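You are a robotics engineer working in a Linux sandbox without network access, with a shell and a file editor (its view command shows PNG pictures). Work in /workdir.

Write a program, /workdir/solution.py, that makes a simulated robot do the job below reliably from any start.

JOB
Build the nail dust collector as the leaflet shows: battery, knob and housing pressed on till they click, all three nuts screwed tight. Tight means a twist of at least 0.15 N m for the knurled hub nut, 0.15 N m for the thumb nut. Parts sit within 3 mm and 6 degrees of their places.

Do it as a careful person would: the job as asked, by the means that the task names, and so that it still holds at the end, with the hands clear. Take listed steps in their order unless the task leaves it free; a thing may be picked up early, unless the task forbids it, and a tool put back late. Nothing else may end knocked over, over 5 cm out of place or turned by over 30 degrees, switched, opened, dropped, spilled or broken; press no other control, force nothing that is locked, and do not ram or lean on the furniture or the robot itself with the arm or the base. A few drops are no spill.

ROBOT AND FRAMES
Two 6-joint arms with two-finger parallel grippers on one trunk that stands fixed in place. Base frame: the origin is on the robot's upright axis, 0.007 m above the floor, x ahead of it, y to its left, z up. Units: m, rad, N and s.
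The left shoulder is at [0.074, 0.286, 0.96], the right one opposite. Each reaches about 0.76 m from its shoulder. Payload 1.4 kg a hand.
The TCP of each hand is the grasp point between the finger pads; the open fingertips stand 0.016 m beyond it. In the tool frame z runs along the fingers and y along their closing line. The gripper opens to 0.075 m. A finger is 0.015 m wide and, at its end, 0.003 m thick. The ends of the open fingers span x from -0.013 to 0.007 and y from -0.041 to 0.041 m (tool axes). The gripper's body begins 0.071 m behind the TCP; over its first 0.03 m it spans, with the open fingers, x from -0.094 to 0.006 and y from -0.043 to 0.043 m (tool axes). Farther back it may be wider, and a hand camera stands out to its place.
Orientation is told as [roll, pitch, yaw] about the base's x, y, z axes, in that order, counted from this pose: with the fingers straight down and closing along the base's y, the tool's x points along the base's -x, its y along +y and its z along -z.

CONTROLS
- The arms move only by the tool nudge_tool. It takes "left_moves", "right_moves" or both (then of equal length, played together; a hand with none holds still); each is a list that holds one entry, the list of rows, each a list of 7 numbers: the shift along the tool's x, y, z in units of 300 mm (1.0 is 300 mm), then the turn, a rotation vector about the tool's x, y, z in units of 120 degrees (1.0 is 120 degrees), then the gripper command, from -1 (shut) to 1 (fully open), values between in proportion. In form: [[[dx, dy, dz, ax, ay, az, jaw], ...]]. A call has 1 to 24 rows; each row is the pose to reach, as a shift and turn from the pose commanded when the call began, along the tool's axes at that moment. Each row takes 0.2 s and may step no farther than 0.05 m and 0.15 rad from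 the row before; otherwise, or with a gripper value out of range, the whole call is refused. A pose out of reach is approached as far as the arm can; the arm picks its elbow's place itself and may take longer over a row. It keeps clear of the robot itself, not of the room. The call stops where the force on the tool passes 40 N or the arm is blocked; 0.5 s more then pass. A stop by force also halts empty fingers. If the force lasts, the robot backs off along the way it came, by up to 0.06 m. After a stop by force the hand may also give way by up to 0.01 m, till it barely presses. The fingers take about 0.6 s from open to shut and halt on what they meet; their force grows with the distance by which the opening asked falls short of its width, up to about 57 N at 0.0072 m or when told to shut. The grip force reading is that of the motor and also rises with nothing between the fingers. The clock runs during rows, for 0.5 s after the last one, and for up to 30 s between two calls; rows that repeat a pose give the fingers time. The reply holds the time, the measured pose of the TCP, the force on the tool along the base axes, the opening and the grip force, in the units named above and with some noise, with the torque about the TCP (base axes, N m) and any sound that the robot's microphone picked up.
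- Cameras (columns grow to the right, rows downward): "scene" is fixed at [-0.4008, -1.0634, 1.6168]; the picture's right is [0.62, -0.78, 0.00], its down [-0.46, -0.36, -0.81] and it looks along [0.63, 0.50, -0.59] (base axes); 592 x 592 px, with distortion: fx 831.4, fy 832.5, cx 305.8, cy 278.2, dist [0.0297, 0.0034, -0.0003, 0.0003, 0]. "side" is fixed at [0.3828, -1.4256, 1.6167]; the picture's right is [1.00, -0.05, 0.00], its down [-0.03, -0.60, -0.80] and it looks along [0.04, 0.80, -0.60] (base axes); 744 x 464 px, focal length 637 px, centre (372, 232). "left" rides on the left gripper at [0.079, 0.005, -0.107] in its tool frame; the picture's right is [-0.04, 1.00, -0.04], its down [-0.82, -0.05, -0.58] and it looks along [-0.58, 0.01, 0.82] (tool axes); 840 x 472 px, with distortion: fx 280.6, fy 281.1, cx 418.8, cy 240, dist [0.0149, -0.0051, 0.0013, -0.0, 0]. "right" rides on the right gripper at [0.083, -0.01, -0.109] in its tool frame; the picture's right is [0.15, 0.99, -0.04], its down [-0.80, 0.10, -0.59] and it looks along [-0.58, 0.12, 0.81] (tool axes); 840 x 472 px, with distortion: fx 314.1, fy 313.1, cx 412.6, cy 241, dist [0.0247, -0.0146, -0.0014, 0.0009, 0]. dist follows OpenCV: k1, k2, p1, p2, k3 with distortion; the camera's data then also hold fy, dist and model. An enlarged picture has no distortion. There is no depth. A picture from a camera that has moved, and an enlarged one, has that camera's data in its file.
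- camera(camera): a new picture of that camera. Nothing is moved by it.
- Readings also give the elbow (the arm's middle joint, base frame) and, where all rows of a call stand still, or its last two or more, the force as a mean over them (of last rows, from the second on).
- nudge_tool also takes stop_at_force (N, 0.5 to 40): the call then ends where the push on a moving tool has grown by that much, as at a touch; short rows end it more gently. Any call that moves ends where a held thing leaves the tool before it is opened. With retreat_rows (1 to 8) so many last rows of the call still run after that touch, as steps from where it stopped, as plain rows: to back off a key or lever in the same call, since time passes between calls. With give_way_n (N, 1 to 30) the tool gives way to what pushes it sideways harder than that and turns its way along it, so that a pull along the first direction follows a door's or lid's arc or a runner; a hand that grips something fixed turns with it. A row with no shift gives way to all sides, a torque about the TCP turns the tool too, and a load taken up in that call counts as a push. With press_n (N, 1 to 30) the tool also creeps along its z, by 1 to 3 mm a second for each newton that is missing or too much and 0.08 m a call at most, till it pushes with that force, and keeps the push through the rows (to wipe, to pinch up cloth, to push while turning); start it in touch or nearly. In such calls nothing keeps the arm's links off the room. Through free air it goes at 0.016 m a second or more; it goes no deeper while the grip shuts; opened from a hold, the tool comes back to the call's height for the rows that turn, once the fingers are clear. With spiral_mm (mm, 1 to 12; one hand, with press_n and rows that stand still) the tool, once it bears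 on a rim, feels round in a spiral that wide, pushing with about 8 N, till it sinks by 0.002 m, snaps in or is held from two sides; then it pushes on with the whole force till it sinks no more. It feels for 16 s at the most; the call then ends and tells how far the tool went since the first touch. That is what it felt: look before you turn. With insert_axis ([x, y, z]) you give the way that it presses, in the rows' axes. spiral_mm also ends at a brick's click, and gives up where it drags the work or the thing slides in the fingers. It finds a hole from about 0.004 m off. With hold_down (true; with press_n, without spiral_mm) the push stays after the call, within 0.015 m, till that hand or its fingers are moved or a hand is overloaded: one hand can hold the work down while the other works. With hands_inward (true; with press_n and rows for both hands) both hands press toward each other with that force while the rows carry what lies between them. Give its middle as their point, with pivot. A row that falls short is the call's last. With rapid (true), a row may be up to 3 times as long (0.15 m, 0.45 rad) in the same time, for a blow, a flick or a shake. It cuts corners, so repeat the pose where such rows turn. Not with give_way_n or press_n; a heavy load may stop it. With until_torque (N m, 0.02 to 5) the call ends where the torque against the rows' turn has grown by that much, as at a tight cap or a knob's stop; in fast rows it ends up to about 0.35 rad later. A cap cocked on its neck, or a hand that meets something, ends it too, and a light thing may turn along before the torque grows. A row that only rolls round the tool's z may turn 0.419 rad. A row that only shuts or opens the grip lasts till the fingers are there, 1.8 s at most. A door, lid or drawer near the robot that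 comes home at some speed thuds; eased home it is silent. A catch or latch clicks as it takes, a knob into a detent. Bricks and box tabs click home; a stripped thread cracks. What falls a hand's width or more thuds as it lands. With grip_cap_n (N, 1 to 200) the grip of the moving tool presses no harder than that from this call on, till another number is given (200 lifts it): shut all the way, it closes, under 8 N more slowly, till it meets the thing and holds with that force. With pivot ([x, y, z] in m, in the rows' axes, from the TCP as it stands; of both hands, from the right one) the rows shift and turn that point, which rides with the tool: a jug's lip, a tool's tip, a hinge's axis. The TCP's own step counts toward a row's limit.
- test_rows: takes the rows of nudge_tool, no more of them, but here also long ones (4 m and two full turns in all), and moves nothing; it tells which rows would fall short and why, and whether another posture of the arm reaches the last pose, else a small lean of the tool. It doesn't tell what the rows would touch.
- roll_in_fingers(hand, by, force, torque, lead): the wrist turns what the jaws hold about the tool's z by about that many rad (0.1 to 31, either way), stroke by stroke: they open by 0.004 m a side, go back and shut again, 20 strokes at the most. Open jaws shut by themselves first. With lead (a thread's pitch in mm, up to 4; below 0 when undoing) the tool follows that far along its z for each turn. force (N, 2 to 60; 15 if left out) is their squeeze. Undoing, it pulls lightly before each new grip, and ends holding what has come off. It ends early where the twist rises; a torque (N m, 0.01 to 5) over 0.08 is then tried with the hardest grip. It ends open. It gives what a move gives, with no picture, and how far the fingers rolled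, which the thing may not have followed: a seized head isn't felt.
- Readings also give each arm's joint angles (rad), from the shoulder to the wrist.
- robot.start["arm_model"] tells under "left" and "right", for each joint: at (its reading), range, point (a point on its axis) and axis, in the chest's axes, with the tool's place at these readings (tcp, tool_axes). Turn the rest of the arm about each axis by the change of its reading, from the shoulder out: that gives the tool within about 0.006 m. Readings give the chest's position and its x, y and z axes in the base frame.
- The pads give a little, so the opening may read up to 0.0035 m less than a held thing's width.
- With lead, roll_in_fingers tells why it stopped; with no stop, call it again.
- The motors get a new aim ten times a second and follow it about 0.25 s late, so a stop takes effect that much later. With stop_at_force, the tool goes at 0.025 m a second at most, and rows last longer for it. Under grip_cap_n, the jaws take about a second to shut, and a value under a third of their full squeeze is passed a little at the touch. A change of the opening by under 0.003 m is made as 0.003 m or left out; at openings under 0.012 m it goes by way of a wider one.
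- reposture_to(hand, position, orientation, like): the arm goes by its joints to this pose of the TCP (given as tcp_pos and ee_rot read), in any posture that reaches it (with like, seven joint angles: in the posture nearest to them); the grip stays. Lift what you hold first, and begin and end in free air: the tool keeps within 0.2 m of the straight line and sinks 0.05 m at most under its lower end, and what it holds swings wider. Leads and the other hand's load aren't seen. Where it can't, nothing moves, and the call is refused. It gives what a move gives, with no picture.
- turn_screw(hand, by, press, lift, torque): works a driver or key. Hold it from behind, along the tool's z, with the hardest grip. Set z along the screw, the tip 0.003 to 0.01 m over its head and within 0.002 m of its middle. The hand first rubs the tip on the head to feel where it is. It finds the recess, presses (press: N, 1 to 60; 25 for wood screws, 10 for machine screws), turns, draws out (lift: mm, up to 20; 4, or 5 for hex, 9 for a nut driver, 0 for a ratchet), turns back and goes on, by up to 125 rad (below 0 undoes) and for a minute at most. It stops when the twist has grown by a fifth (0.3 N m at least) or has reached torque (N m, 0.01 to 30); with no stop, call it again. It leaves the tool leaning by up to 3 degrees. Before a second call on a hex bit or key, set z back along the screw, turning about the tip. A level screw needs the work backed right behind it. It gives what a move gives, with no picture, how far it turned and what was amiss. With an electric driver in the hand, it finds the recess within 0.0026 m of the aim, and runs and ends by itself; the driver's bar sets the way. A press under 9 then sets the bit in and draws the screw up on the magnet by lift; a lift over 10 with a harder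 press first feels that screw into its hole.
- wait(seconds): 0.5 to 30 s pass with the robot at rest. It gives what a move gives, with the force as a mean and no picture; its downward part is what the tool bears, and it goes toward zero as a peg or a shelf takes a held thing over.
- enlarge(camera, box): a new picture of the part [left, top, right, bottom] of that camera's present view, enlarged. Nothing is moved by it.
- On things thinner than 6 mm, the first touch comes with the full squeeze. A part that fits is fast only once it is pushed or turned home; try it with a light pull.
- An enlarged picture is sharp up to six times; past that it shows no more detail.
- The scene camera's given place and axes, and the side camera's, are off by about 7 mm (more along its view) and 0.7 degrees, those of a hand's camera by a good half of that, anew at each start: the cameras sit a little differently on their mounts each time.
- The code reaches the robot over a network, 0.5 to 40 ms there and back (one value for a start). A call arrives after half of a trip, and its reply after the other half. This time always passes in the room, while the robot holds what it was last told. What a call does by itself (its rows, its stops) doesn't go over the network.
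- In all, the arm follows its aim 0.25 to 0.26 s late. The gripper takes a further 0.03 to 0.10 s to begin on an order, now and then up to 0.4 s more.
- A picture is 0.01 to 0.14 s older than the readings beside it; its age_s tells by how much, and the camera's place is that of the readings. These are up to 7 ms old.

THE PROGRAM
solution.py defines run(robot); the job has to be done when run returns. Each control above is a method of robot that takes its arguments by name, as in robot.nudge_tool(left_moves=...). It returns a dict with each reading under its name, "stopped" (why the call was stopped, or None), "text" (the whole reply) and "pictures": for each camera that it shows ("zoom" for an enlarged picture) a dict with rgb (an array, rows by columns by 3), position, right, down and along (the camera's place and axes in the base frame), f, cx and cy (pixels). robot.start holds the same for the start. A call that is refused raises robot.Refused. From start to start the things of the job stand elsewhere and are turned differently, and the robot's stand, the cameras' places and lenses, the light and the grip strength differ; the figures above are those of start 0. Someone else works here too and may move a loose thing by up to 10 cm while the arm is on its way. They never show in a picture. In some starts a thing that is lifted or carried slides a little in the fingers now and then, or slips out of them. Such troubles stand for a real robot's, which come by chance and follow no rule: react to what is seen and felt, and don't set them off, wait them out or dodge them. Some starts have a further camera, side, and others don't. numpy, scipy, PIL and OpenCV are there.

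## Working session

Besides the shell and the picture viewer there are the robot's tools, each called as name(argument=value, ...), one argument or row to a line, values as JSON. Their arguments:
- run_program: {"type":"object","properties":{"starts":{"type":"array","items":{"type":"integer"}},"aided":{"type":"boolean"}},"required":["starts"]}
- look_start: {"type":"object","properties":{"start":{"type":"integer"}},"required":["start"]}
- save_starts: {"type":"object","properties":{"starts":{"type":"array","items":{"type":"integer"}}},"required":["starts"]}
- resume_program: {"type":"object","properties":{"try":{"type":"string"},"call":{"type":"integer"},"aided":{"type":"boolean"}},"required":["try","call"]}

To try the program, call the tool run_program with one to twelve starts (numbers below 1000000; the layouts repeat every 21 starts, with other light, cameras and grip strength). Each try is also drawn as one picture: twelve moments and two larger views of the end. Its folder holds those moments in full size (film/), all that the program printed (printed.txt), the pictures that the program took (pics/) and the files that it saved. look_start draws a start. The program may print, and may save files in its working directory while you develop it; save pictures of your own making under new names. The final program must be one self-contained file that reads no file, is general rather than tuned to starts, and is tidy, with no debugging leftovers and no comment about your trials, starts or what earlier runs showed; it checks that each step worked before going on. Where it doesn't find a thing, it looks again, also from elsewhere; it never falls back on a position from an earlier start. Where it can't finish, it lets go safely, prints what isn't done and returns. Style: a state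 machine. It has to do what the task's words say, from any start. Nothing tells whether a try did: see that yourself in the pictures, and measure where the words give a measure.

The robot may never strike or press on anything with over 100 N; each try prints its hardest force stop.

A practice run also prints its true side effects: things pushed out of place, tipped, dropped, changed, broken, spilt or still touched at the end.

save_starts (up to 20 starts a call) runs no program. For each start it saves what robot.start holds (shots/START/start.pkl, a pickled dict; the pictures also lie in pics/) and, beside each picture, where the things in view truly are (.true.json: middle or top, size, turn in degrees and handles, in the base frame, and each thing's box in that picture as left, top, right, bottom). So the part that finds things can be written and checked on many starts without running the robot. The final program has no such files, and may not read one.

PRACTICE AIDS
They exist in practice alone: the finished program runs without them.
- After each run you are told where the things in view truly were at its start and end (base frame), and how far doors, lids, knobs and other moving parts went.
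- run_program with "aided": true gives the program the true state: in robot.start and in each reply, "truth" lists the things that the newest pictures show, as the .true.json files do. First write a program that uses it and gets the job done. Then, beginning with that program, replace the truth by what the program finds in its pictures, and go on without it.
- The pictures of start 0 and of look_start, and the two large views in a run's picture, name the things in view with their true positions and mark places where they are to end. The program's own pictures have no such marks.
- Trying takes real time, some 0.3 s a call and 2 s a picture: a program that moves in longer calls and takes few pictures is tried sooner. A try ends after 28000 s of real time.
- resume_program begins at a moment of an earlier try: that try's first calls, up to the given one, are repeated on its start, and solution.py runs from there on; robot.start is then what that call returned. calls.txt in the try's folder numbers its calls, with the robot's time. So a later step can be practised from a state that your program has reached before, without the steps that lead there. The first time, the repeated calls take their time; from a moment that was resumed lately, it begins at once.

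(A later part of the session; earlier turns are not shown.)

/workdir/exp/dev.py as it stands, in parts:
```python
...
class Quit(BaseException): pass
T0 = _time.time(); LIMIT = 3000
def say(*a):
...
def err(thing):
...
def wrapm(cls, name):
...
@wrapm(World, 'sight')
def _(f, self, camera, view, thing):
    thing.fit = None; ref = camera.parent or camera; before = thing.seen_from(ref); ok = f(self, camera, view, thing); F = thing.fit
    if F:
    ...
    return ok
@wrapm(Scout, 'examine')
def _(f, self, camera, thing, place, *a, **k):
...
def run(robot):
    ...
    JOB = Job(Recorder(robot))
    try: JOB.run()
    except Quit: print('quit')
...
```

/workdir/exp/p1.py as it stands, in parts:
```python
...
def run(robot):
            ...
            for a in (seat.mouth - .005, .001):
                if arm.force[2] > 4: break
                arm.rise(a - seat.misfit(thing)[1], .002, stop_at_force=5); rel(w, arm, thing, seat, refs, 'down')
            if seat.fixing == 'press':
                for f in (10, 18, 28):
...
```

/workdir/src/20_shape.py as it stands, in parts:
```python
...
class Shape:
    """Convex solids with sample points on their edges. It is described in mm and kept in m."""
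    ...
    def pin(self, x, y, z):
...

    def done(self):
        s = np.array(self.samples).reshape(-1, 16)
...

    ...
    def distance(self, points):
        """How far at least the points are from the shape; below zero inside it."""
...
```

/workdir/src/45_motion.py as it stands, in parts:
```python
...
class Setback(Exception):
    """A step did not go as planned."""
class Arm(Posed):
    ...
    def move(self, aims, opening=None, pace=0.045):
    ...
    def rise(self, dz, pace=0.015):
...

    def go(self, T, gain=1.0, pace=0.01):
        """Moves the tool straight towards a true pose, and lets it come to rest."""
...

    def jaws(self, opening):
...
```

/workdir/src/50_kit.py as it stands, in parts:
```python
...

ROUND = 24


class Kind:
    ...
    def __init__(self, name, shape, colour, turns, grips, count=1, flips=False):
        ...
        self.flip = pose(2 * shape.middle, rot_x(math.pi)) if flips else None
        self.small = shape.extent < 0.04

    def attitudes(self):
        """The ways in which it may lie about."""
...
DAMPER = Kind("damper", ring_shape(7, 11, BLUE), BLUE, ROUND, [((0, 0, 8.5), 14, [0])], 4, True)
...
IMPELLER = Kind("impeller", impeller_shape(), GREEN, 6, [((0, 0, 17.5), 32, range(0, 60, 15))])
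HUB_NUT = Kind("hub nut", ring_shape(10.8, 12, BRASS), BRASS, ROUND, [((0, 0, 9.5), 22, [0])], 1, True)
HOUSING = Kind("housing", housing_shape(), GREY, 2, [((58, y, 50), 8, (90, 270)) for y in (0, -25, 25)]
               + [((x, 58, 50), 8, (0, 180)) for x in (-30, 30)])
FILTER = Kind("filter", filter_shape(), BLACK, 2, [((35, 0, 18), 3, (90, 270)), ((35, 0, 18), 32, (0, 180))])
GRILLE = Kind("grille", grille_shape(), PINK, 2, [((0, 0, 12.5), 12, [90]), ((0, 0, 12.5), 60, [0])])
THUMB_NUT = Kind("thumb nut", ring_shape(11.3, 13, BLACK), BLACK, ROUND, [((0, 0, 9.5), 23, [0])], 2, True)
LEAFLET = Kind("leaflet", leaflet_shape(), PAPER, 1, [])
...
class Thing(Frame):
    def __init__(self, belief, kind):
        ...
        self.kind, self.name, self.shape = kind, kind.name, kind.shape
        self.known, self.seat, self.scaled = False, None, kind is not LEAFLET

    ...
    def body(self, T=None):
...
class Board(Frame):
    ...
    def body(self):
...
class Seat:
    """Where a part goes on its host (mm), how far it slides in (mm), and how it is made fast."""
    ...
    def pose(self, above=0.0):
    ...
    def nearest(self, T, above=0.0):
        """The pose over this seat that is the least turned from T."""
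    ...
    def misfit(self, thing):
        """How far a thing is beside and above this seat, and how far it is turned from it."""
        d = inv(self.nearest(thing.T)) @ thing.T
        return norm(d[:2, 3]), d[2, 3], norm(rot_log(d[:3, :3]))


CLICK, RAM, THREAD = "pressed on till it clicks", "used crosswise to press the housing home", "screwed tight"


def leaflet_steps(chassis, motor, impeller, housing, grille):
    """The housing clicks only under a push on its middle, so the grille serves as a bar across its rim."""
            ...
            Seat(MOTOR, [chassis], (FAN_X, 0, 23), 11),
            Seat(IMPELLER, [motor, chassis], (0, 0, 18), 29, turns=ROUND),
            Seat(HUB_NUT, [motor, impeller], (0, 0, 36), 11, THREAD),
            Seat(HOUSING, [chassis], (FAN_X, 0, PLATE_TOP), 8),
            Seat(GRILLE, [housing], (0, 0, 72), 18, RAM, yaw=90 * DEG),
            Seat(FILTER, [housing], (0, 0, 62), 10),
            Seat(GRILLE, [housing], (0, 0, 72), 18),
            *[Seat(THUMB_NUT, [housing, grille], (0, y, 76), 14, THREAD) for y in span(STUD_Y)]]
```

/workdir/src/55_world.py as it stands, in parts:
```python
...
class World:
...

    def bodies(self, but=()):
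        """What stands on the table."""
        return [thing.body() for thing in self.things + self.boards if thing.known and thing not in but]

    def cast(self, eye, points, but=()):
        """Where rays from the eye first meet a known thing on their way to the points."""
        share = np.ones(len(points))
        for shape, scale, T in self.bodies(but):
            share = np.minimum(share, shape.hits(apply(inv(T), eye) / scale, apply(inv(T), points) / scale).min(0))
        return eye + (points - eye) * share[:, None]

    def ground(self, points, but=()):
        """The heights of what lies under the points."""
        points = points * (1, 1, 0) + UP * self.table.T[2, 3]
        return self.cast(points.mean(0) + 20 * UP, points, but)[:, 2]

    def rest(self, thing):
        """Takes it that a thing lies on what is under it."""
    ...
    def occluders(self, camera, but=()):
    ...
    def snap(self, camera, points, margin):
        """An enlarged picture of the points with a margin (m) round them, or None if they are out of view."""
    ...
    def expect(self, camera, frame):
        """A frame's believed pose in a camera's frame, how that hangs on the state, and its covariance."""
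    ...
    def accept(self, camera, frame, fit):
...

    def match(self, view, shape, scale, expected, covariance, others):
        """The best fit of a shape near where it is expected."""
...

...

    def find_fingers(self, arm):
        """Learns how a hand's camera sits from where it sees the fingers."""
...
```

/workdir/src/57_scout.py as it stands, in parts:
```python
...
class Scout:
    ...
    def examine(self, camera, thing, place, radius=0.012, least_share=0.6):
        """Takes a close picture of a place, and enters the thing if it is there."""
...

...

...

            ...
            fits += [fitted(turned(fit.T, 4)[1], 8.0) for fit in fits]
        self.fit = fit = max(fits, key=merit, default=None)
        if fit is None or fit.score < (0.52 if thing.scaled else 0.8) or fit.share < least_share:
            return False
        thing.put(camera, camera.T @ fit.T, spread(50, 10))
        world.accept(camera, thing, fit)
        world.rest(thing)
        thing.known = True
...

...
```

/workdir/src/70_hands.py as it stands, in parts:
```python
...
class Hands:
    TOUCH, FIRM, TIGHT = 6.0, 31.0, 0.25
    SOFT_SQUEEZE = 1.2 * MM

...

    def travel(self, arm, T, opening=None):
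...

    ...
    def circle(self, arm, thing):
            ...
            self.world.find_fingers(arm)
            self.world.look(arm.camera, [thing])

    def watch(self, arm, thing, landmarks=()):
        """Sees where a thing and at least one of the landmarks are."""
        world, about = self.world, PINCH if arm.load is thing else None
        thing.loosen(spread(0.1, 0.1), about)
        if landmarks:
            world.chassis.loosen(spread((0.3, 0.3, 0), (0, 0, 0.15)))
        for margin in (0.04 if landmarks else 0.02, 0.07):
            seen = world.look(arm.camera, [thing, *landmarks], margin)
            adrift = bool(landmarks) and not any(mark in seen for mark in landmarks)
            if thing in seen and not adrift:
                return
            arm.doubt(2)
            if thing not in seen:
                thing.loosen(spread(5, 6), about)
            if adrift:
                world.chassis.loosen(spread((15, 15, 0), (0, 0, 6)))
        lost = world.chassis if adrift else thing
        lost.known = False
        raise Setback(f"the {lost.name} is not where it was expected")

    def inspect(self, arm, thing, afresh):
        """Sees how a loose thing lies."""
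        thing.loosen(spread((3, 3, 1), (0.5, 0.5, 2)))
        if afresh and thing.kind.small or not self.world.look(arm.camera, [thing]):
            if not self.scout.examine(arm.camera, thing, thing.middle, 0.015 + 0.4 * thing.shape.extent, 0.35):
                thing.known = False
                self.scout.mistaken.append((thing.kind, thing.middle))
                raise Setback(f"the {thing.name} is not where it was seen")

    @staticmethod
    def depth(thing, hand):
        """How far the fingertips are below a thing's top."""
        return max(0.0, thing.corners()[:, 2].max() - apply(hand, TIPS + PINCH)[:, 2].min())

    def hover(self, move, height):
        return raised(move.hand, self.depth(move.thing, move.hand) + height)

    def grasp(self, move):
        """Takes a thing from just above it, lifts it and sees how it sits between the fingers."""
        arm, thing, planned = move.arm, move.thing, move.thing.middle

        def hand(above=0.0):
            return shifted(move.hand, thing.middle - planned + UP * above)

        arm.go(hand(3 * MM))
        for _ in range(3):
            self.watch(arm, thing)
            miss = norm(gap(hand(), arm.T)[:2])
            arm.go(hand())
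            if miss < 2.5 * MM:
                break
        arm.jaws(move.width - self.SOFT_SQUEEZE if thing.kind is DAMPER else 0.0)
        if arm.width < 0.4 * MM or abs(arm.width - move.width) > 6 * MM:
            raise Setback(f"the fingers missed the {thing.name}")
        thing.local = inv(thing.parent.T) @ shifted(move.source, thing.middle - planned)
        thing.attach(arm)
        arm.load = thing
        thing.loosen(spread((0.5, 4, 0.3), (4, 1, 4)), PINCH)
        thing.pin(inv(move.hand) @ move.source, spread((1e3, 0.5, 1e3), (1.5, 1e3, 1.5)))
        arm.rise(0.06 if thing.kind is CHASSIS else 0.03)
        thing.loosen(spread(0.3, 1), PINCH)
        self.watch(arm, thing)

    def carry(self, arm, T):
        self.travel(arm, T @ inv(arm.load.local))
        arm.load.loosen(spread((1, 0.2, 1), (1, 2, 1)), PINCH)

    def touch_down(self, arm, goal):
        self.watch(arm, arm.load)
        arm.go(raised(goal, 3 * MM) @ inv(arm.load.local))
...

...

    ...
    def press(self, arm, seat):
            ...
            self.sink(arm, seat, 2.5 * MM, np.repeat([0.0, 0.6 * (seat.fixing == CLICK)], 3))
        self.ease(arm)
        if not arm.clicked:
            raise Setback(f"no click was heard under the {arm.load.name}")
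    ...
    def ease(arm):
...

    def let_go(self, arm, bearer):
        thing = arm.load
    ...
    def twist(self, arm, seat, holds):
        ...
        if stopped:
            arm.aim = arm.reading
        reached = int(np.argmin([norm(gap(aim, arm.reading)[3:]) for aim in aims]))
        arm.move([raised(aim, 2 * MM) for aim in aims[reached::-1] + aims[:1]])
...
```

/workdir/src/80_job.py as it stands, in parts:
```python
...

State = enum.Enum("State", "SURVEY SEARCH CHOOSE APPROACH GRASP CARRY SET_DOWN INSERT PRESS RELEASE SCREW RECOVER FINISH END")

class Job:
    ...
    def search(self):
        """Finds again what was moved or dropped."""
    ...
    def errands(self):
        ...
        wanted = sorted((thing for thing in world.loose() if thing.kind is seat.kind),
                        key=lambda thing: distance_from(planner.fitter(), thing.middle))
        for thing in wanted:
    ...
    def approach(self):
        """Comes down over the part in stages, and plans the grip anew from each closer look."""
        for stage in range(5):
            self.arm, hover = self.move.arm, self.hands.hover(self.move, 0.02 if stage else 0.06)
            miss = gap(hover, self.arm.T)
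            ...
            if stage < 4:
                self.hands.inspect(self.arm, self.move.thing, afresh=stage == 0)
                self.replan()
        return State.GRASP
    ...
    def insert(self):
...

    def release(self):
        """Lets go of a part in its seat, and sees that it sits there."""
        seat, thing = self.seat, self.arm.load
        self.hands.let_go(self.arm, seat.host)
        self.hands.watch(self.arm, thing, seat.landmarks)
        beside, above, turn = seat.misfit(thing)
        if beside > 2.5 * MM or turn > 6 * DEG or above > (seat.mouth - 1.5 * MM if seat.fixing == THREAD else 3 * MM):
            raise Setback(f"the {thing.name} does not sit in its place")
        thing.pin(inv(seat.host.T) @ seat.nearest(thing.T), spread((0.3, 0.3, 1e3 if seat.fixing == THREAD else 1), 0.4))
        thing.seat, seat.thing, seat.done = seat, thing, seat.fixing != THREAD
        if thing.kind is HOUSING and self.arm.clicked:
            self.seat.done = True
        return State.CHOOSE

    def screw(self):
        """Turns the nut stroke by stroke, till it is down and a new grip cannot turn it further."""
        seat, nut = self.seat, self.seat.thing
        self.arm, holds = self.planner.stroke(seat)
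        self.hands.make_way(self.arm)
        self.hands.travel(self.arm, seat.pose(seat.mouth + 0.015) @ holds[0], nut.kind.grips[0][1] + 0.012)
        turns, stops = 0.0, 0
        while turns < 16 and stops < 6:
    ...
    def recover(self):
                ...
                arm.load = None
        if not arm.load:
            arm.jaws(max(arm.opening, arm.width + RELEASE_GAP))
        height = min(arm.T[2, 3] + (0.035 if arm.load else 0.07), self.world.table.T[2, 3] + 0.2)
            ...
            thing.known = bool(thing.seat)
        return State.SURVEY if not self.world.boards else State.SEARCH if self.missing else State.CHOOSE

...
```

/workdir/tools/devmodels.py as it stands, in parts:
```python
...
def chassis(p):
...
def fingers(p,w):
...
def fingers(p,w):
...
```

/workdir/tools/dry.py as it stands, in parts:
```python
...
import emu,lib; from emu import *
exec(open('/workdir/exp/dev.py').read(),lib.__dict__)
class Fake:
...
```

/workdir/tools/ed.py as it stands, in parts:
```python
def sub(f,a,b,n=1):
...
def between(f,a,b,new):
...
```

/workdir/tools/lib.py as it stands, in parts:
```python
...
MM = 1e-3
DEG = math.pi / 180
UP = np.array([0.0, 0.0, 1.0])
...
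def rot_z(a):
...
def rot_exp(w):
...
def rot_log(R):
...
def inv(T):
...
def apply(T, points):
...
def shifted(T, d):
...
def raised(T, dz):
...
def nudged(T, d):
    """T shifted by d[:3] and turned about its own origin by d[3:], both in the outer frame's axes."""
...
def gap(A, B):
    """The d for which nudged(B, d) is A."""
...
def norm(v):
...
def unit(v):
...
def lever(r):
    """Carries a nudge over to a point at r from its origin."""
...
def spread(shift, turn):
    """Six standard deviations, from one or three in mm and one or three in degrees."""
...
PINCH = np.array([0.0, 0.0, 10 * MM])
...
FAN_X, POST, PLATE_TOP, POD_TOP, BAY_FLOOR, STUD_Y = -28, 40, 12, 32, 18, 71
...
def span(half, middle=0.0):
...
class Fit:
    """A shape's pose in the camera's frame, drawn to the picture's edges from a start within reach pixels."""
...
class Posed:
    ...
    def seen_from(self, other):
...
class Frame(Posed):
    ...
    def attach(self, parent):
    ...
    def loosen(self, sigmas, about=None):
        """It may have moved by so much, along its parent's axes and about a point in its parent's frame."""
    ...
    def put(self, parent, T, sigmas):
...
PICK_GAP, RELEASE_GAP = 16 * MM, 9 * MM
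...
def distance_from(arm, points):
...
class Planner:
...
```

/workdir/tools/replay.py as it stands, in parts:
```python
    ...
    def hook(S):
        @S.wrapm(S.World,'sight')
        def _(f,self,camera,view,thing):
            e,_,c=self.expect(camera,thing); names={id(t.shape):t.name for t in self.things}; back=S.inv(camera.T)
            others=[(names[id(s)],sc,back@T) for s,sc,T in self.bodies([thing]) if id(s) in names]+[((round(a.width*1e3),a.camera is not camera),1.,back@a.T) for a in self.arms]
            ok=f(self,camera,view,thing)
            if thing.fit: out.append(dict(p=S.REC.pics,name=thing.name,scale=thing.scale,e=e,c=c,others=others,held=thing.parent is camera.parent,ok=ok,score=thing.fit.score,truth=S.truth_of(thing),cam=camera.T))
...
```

View /tmp/m.png

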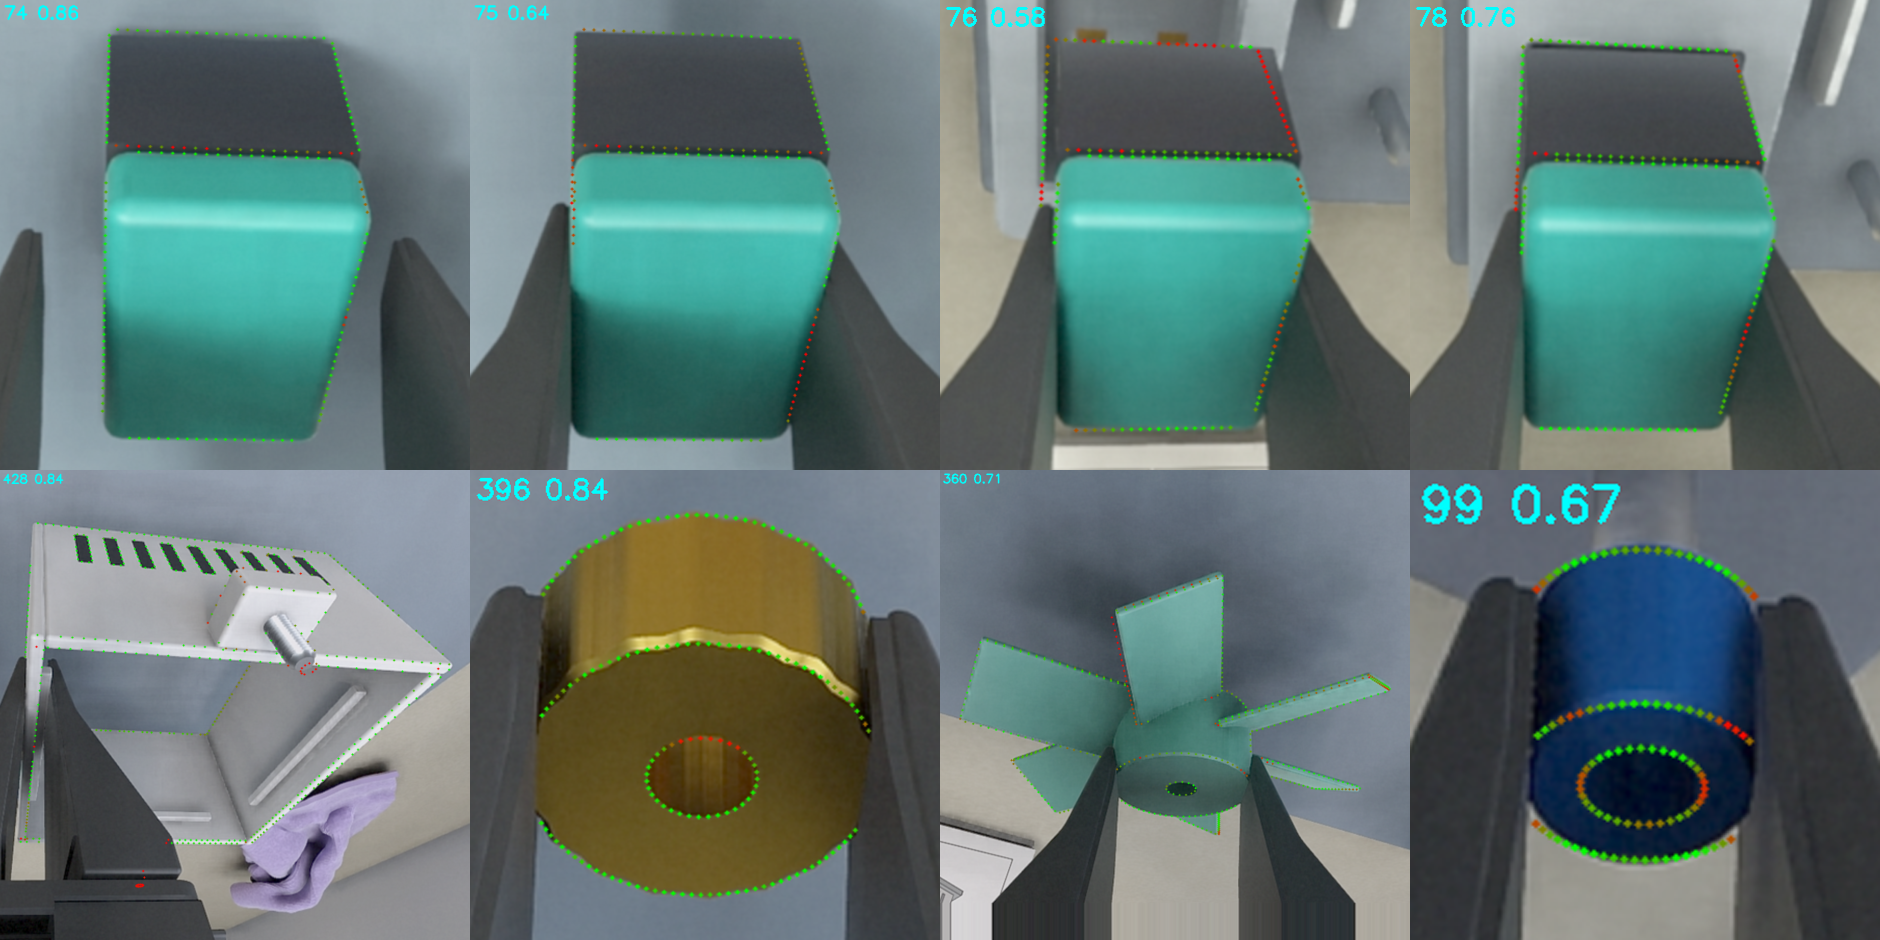

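```bash
cd /workdir && cp -r src src_v2 && python - <<'E'
import sys; sys.path.insert(0,'tools')
from ed import *
# shapes
sub('src/20_shape.py','''    def done(self):''','''    def add(self, other, place):
        R, first = place[:3, :3], len(self.solids)
        self.samples += [[*apply(place, s[:3]), *(np.reshape(s[3:12], (3, 3)) @ R.T).ravel(), *s[12:15],
                          s[15] + first * (s[15] >= 0)] for s in other.samples]
        self.solids += [(normals @ R.T, offsets + normals @ R.T @ place[:3, 3], material, apply(place, corners))
                        for normals, offsets, material, corners in other.solids]

    def done(self):''')
# world
between('src/55_world.py','    def bodies(self','    def cast(self','''    def bodies(self, but=()):
        """What is known to stand on the table."""
        things = [thing for thing in self.things if (self.chassis if thing.seat else thing).known]
        return [thing.body() for thing in things + self.boards if thing not in but]

    def lose(self, thing):
        """Gives a thing up for lost. The chassis will be sought with all that is built on it."""
        thing.known = bool(thing.seat)
        if thing is self.chassis:
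            whole = Shape(0)
            for part in [thing] + [part for part in self.things if part.seat]:
                T = part.seen_from(thing)
                whole.add(part.kind.shape, pose(T[:3, 3] / (thing.scale * MM), T[:3, :3]))
            thing.shape = whole.done()
        raise Setback(f"the {thing.name} is not where it was expected")

''')
between('src/55_world.py','    def match(self','    def find_fingers','''    @staticmethod
    def match(view, shape, scale, expected, covariance, others):
        """The best fit of a shape near where it is expected."""
        middle = apply(expected, shape.middle * scale)
        L, across = lever(middle - expected[:3, 3]), np.eye(3) - np.outer(unit(middle), unit(middle))
        radius = 3 * math.sqrt(np.linalg.eigvalsh(across @ (L @ covariance @ L.T)[:3, :3] @ across)[-1])
        fits = [Fit(view, shape, scale, expected, expected, covariance, others,
                    min(30.0, max(8.0, min(radius, 3 * MM) * view.f / middle[2])))]
        if fits[0].score < 0.8 or radius > 4 * MM:
            telling = np.eye(3) - np.outer(expected[:3, 2], expected[:3, 2]) * (shape.extent < 0.02)
            variances, axes = np.linalg.eigh(telling @ covariance[3:, 3:] @ telling)
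            step = max(4 * DEG, 2.5 * MM / shape.extent)
            count = min(4, int(2.5 * math.sqrt(variances[-1]) / step + 0.5))
            poses = [pose(middle, rot_exp(axes[:, -1] * k * step)) @ shifted(expected, -middle) for k in range(-count, count + 1)]
            fits += [Fit(view, shape, scale, start, expected, covariance, others, reach)
                     for _, start, reach in search(view, shape, scale, poses, radius + 3 * MM, others, 2)]
        for fit in fits:
            d = gap(fit.T, expected)
            fit.surprise = d @ np.linalg.solve(covariance, d)
        return max(fits, key=lambda fit: fit.score - 0.002 * fit.surprise)

    def sight(self, camera, view, thing, least=0.0):
        """Learns from a view where a thing is, if it shows it there with at least this score."""
        expected, _, covariance = self.expect(camera, thing)
        if not view or apply(expected, thing.shape.middle)[2] < 0.03:
            return False
        fit = self.match(view, thing.shape, thing.scale, expected, covariance, self.occluders(camera, [thing]))
        thing.fit = fit
        if fit.score < max(least, thing.kind.least_score) or (fit.share < 0.12 and fit.count < 60) or fit.surprise > 60:
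            return False
        self.accept(camera, thing, fit)
        thing.score = fit.score
        return True

    def sight_load(self, arm, view, slip):
        """Sees that the held thing is there. Its pose is changed only if it plainly has slid between the fingers."""
        thing, camera, certain = arm.load, arm.camera, self.belief.P.copy()
        T = thing.seen_from(camera)
        still = Fit(view, thing.shape, thing.scale, T, T, np.diag(spread(0.03, 0.03) ** 2), self.occluders(camera, [thing]), 4)
        thing.still = still
        if still.score > 0.9 * thing.score:
            return True
        thing.loosen(slip * spread((2, 0.15, 2), (0.4, 7, 0.4)), PINCH)
        if self.sight(camera, view, thing, still.score + 0.1):
            return True
        self.belief.P = certain
        return still.score > 0.6 * thing.score

    def look(self, camera, thing):
        return self.sight(camera, self.snap(camera, thing.corners(), 0.02), thing)

''')
sub('src/50_kit.py','''        self.small = shape.extent < 0.04
''','''        self.small = shape.extent < 0.04
        self.least_score = 0.5 if self.small else 0.4
''')
sub('src/50_kit.py','self.known, self.seat, self.scaled = False, None, kind is not LEAFLET','self.known, self.seat, self.score, self.scaled = False, None, 1.0, kind is not LEAFLET')
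sub('src/50_kit.py','''        return norm(d[:2, 3]), d[2, 3], norm(rot_log(d[:3, :3]))


CLICK, RAM, THREAD = "pressed on till it clicks", "used crosswise to press the housing home", "screwed tight"
''','''        return norm(d[:2, 3]), d[2, 3], norm(rot_log(d[:3, :3]))

    def holds(self, thing):
        """Whether a thing sits here; a nut need only rest on its thread."""
        beside, above, turn = self.misfit(thing)
        return beside < 2.5 * MM and turn < 6 * DEG and above < (self.mouth - 1.5 * MM if self.fixing == THREAD else 3 * MM)
''')
sub('src/50_kit.py','''ROUND = 24
''','''ROUND = 24
CLICK, RAM, THREAD = "pressed on till it clicks", "used crosswise to press the housing home", "screwed tight"
''')
between('src/50_kit.py','            Seat(IMPELLER',None,'''            Seat(IMPELLER, [motor, chassis], (0, 0, 18), 29, turns=ROUND),
            Seat(HUB_NUT, [motor, impeller, chassis], (0, 0, 36), 11, THREAD),
            Seat(HOUSING, [chassis], (FAN_X, 0, PLATE_TOP), 10),
            Seat(GRILLE, [housing, chassis], (0, 0, 72), 18, RAM, yaw=90 * DEG),
            Seat(FILTER, [housing, chassis], (0, 0, 62), 10),
            Seat(GRILLE, [housing, chassis], (0, 0, 72), 18),
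            *[Seat(THUMB_NUT, [housing, grille, chassis], (0, y, 76), 14, THREAD) for y in span(STUD_Y)]]
''')
# scout
sub('src/57_scout.py','''        self.fit = fit = max(fits, key=merit, default=None)
        if fit is None or fit.score < (0.52 if thing.scaled else 0.8) or fit.share < least_share:
            return False
''','''        self.fit = fit = max(fits, key=merit, default=None)
        least_share *= 1.0 if shape is thing.kind.shape else 0.3
        if fit is None or fit.score < (0.52 if thing.scaled else 0.8) or fit.share < least_share:
            return False
        thing.shape = thing.kind.shape
''')
# hands
sub('src/70_hands.py','SOFT_SQUEEZE = 1.2 * MM','SOFT_SQUEEZE = 2.2 * MM')
sub('src/70_hands.py','self.world.look(arm.camera, [thing])\n\n','self.world.look(arm.camera, thing)\n\n')
between('src/70_hands.py','    def watch(self','    @staticmethod\n    def depth','''    def watch(self, arm, thing, landmarks=()):
        """Sees where a thing and at least one of the landmarks are."""
        world, camera = self.world, arm.camera
        if landmarks:
            world.chassis.loosen(spread((0.3, 0.3, 0), (0, 0, 0.15)))
        for doubt, margin in ((1, 0.04 if landmarks else 0.02), (3, 0.07)):
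            view = world.snap(camera, thing.corners(), margin)
            adrift = bool(landmarks) and not any([world.sight(camera, view, mark) for mark in landmarks])
            seen = world.sight_load(arm, view, doubt) if arm.load is thing else world.sight(camera, view, thing)
            if seen and not adrift and (arm.load is not thing or self.pinched(arm)):
                return
            arm.doubt(2)
            if not seen and arm.load is not thing:
                thing.loosen(spread(5, 6))
            if adrift:
                world.chassis.loosen(spread((15, 15, 0), (0, 0, 6)))
        world.lose(world.chassis if adrift else thing)

    @staticmethod
    def pinched(arm):
        thing = arm.load
        return thing.shape.distance(apply(inv(thing.local), [PINCH, *(TIPS + PINCH)]) / thing.scale).min() < 1 * MM

    def inspect(self, arm, thing, afresh):
        """Sees how a loose thing lies."""
        thing.loosen(spread((3, 3, 1), (0.5, 0.5, 2)))
        if afresh and thing.kind.small or not self.world.look(arm.camera, thing):
            if not self.scout.examine(arm.camera, thing, thing.middle, 0.015 + 0.4 * thing.shape.extent, 0.35):
                self.scout.mistaken.append((thing.kind, thing.middle))
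                self.world.lose(thing)

''')
between('src/70_hands.py','''        thing.loosen(spread(0.3, 1), PINCH)
        self.watch(arm, thing)''','    def touch_down','''        thing.loosen(spread(0.3, (0.3, 2, 0.3)), PINCH)
        if not self.world.look(arm.camera, thing):
            self.watch(arm, thing)

    def carry(self, arm, T):
        self.travel(arm, T @ inv(arm.load.local))

''')
between('src/70_hands.py','    def touch_down','    def let_go','''    @staticmethod
    def check_turn(thing, goal):
        if norm(gap(goal, thing.T)[3:]) > 9 * DEG:
            raise Setback(f"the {thing.name} has turned between the fingers")

    def touch_down(self, arm, goal):
        self.watch(arm, arm.load)
        self.check_turn(arm.load, goal)
        arm.go(raised(goal, 3 * MM) @ inv(arm.load.local))
        touch = max(self.TOUCH - 1, min(arm.force[2], self.TOUCH) + 3)
        for _ in range(20):
            if arm.force[2] > touch:
                return
            arm.rise(-3 * MM)
        raise Setback(f"nothing bears the {arm.load.name}")

    def align(self, arm, seat, aside):
        """Brings the held thing just over the mouth of its seat."""
        thing, above = arm.load, seat.mouth + 2.5 * MM
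        for slack in np.linspace(0.9, 1.8, 8) * MM * (2 if seat.fixing == RAM else 1):
            if arm.force[2] > self.TOUCH:
                arm.relax(3 * MM)
                above += 2 * MM
            self.watch(arm, thing, seat.landmarks)
            goal = shifted(seat.nearest(thing.T, above), aside)
            self.check_turn(thing, goal)
            miss = gap(goal, thing.T)
            if norm(miss[:2]) < slack and abs(miss[2]) < 2 * MM and norm(miss[3:]) * max(0.05, thing.shape.extent) < slack:
                return
            far = norm(miss[:2]) + norm(miss[3:]) * thing.shape.extent > 8 * MM
            arm.go(raised(goal, 8 * MM * far) @ inv(thing.local), 1.0 if norm(miss[:3]) > 3 * MM else 0.7)
        raise Setback(f"the {thing.name} could not be lined up")

    def sink(self, arm, seat, step, steer, aside=0.0):
        """Moves the held thing down into its seat by a step, and somewhat towards its middle."""
        thing, most = arm.load, spread(1.5, 1.5)
        goal = shifted(seat.nearest(thing.T, seat.misfit(thing)[1]), aside)
        hand = nudged(thing.T, np.clip(gap(goal, thing.T) * steer, -most, most)) @ inv(thing.local)
        arm.go(raised(hand, -step), pace=0.003)
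        self.watch(arm, thing, seat.landmarks)

    def jiggle(self, arm, seat, turn):
        """Frees a held thing that has caught on an edge on its way down."""
        ways = [rot_z(turn + k * math.pi / 2)[:, 0] for k in (0, 2, 1, 3) for _ in range(2)]
        arm.move([shifted(arm.reading, 2.5 * MM * way - 1.5 * MM * UP) for way in [*ways, np.zeros(3)]])
        self.watch(arm, arm.load, seat.landmarks)

    def lower(self, arm, seat):
        """Slides the held thing into its seat as far as it goes easily. A damper, being squeezed oval, is only started."""
        thing, touches, touching, aside, rim = arm.load, 0, False, 0.0, seat.mouth - 2.3 * MM
        bottom = rim if thing.kind is DAMPER else 1 * MM
        enough = max(bottom, rim if seat.fixing in (CLICK, THREAD) else 3.5 * MM)
        self.align(arm, seat, aside)
        for _ in range(24):
            above, grip = seat.misfit(thing)[1], thing.seen_from(arm.camera)
            touches += touching
            if above < bottom or touches > 5 or touching and above < enough:
                break
            if touching and above > rim:
                aside = rot_z(touches * 2.1)[:, 0] * MM * (touches > 1)
                arm.relax(3 * MM)
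                self.align(arm, seat, aside)
            elif touching:
                self.jiggle(arm, seat, touches)
            else:
                careful = seat.fixing != RAM and (above > rim or seat.fixing)
                self.sink(arm, seat, min(3 * MM if careful else 6 * MM, above - bottom + 1.2 * MM), 0.6, aside)
            slid = np.any(np.abs(gap(thing.seen_from(arm.camera), grip)) > spread(0.8, 3))
            touching = arm.force[2] > self.TOUCH or slid
        if seat.misfit(thing)[1] > enough:
            raise Setback(f"the {thing.name} did not go into its seat")

    def press(self, arm, seat):
        for _ in range(18):
            if arm.clicked or arm.force[2] > self.FIRM:
                break
            self.sink(arm, seat, 2.5 * MM, np.repeat([0.0, 0.6 * (seat.fixing == CLICK)], 3))
        arm.relax()
        if not arm.clicked:
            raise Setback(f"no click was heard under the {arm.load.name}")

''')
sub('src/70_hands.py','''        self.ease(arm)
        arm.jaws(arm.width + RELEASE_GAP + 1 * MM)''','''        if arm.force[2] > 4:
            arm.relax()
        arm.jaws(arm.width + RELEASE_GAP + 1 * MM)''')
sub('src/45_motion.py','''    def go(self''','''    def relax(self, dz=0.0):
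        """Ends whatever push the tool gives, and rises by so much."""
        self.move([raised(self.reading, dz)] * 2, pace=0.006)

    def go(self''')
# job
between('src/80_job.py','    def release(self','    def screw(self','''    def release(self):
        """Lets go of a part in its seat, and sees where it has come to rest."""
        seat, thing = self.seat, self.arm.load
        self.hands.let_go(self.arm, seat.host)
        if thing.kind is DAMPER:
            thing.put(seat.host, seat.nearest(thing.T), spread((1, 1, 4), 2))
        self.hands.watch(self.arm, thing, seat.landmarks)
        return State.CHECK

    def check(self):
        seat, thing = self.seat, self.move.thing
        if not seat.holds(thing):
            raise Setback(f"the {thing.name} does not sit in its place")
        thing.attach(seat.host)
        thing.pin(inv(seat.host.T) @ seat.nearest(thing.T), spread((0.3, 0.3, 1e3 if seat.fixing == THREAD else 1), 0.4))
        thing.seat, seat.thing, seat.done = seat, thing, seat.fixing != THREAD
        if thing.kind is HOUSING and self.arm.clicked:
            self.seat.done = True
        return State.CHOOSE

''')
sub('src/80_job.py','PRESS RELEASE SCREW','PRESS RELEASE CHECK SCREW')
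sub('src/80_job.py','key=lambda thing: distance_from(planner.fitter(), thing.middle))','key=lambda thing: norm(thing.middle - seat.pose()[:3, 3]))')
sub('src/80_job.py','''                self.hands.inspect(self.arm, self.move.thing, afresh=stage == 0)
''','''                self.hands.inspect(self.arm, thing, afresh=stage == 0)
                if thing.kind is self.seat.kind and self.seat.fixing in (None, THREAD) and self.seat.holds(thing):
                    return State.CHECK
''')
sub('src/80_job.py','''        for stage in range(5):
''','''        thing = self.move.thing
        for stage in range(5):
''')
between('src/80_job.py','''        if not arm.load:
            arm.aim = arm.reading''','        return State.SURVEY if','''        arm.aim = arm.reading
''')
sub('src/80_job.py','''        if not arm.load:
            arm.jaws(max''','''        arm.relax()
        if not arm.load:
            arm.jaws(max''')
# dev
sub('exp/dev.py','''def _(f, self, camera, view, thing):
    thing.fit = None; ref = camera.parent or camera; before = thing.seen_from(ref); ok = f(self, camera, view, thing); F = thing.fit''','''def _(f, self, camera, view, thing, *a):
    thing.fit = None; ref = camera.parent or camera; before = thing.seen_from(ref); ok = f(self, camera, view, thing, *a); F = thing.fit''')
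sub('exp/dev.py','''@wrapm(Scout, 'examine')''','''@wrapm(World, 'sight_load')
def _(f, self, arm, view, slip):
    ok = f(self, arm, view, slip); t = arm.load; say('    held', t.name, 'ok' if ok else 'NO', '%.2f/%.2f' % (t.still.score, t.score), err(t))
    pickle.dump((REC.pics, t.name, t.scale, t.seen_from(arm.camera), t.still.score, ok), FITS); return ok
@wrapm(Scout, 'examine')''')
sub('exp/dev.py','LIMIT = 3000','LIMIT = 5400')
sub('exp/dev.py','''    try: JOB.run()''','''    JOB.MOST_SETBACKS = 4
    try: JOB.run()''')
sub('tools/replay.py','def _(f,self,camera,view,thing):','def _(f,self,camera,view,thing,*a):')
sub('tools/replay.py','ok=f(self,camera,view,thing)','ok=f(self,camera,view,thing,*a)')
E
./b exp/dev.py; cat tools/dry.py | head -70; cat dr
```

```text
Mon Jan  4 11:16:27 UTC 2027
"""dry run of the state machine with a perfect kinematic robot and no vision"""
import sys,os,time; sys.path.insert(0,'/workdir/tools')
os.makedirs('/tmp/dry',exist_ok=True); os.chdir('/tmp/dry')
import emu,lib; from emu import *
exec(open('/workdir/exp/dev.py').read(),lib.__dict__)
class Fake:
    class Refused(Exception): pass
    def __init__(s,e): s.start=e.start; s.t=0; s.width={'left':.075,'right':.075}; s.hits=[]; s.turn=0
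    def reply(s,**k):
        r=dict(s.start); r.update(pictures={},time=s.t,stopped=None,truth=None)
        for h,T in s.T.items():
            R=T[:3,:3]@rot_y(-math.pi); r[h+'_tcp_pos']=T[:3,3].round(5).tolist(); r[h+'_ee_rot']=[math.atan2(R[2,1],R[2,2]),-math.asin(R[2,0]),math.atan2(R[1,0],R[0,0])]
            r[h+'_gripper_width']=s.width[h]; r[h+'_contact_force']=[0,0,0]
        r.update(k); return r
    def wait(s,seconds): return s.reply()
    def nudge_tool(s,**kw):
        h='left' if 'left_moves' in kw else 'right'; rows=kw[h+'_moves'][0]; J=lib.JOB; w=J.world; arm=getattr(w,h); assert len(rows)<=24; prev=np.eye(4); k={}; lim=3 if kw.get('rapid') else 1
        for r in rows:
            S=pose(np.array(r[:3])*.3,rot_exp(np.array(r[3:6])*120*DEG)); d=gap(S,prev); prev=S; assert norm(d[:3])<.05*lim and norm(d[3:])<.15*lim
            c=J.planner.clearance((hand_shape(round(max(s.width[h],(r[6]+1)/2*.075)/MM)),1.,s.cmd[h]@S),w.bodies([arm.load,J.move.thing]),.01)
            if c<0 and not (arm.load and arm.force[2]>1): s.hits.append((lib.REC.n,round(float(c)*1e3,1)))
        s.t+=.2*len(rows)+.5; s.T[h]=s.cmd[h]=s.cmd[h]@S; o=(r[6]+1)/2*.075
        if not arm.load or o>s.width[h]: s.width[h]=o or (.022 if J.seat.thing else J.move.width)
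        if arm.load:
            X=s.T[h]@arm.load.local; seat=J.move.seat
            if seat: pen=seat.pose(.006*(seat.fixing==THREAD))[2,3]-X[2,3] if norm((seat.pose()-X)[:2,3])<.01 else 0
            else: pen=w.ground(X[None,:3,3],w.things)[0]-arm.load.corners(X)[:,2].min()
            if pen>0: s.T[h]=raised(s.T[h],pen); k[h+'_contact_force']=[0,0,round(pen*1700,1)]
            if pen>.008: k['heard']='snap'
        if 'until_torque' in kw:
            n=J.seat.thing; n.local[2,3]-=min(.004,J.seat.misfit(n)[1])
            if J.seat.misfit(n)[1]<.001: s.T[h]=s.cmd[h]=s.cmd[h]@inv(S); k['stopped']='torque'
        return s.reply(**k)
World.look=lambda s,c,things,margin=0:things
World.find_fingers=lambda s,a:True
World.rest=lambda s,t:None
Frame.pin=lambda s,l,sg:None
def inspect(s,arm,t,afresh):
    w=s.world
    if lean(t.T)<30*DEG and t.parent is w.table and getattr(t,'moved',0):
        T=t.T; t.local=inv(w.table.T)@pose([*T[:2,3],w.ground(T[None,:3,3],w.things)[0]],rot_exp(unit(np.cross(T[:3,2],UP))*lean(T))@T[:3,:3])
Hands.inspect=inspect
_lg=Hands.let_go
def lg(s,arm,b): arm.load.moved=1; _lg(s,arm,b)
Hands.let_go=lg
def scan(s,cams):
    w=s.world
    if w.chassis.known: return
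    ch=[t for t in e.truth if 'chassis' in t['name']][0]; w.table.local[2,3]=ch['foot_top_z'][0]; w.belief.scale=ch['size'][0]/.2
    for t in e.truth:
        k=TRUE.get(t['name'])
        if 'board' in t['name']:
            B=Board(w.belief,t['size'][0]); B.put(w.table,pose([*t['centre'][:2],w.table.T[2,3]],rot_z(t['yaw']*DEG)),spread(1,1)); w.boards.append(B)
        free=[x for x in w.all(k) if not x.known]
        if not free: continue
        R=rot_z(t['yaw']*DEG)
        if t['tilt']>20: R=rot_z(rng.uniform(0,7))@rot_y(t['tilt']*DEG)@rot_z(rng.integers(4)*math.pi/2)
        free[0].put(w.table,pose(np.array(t['centre'])-R@k.shape.middle*w.belief.scale,R),spread(1,1)); free[0].known=True
    if len(w.boards)<2:
        import pickle; W=pickle.load(open(f'/tmp/world{105+st%21}.pkl','rb'))[0]; d=w.chassis.middle-W.all(W.things[4].kind)[0].middle
        for b in W.boards:
            if all(norm((b.T-x.T)[:2,3])>.1 for x in w.boards):
                B=Board(w.belief,2*b.half); B.put(w.table,pose([*(b.T[:3,3]+d)[:2],w.table.T[2,3]],rot_z(heading(b.T[:3,0]))),spread(1,1)); w.boards.append(B)
Scout.scan=scan; Scout.map_table=lambda s,v:None
from top import top
_rec=Job.recover
def rec(s):
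    if sum(s.setbacks.values())==1: cv2.imwrite(f'/tmp/dry/fail{st}.png',top(s.world,[(hand_shape(30),1,s.move.hand)] if s.move.arm else [],str(st)))
    return _rec(s)
Job.recover=rec
cd /workdir; ./b >/dev/null; export OMP_NUM_THREADS=1; (python tools/dry.py $(seq 0 10) > /tmp/a.txt 2>&1 &  python tools/dry.py $(seq 11 20) >/tmp/b.txt 2>&1; wait); cat /tmp/a.txt /tmp/b.txt | grep -v "is built" | uniq -c | cut -c1-200
```

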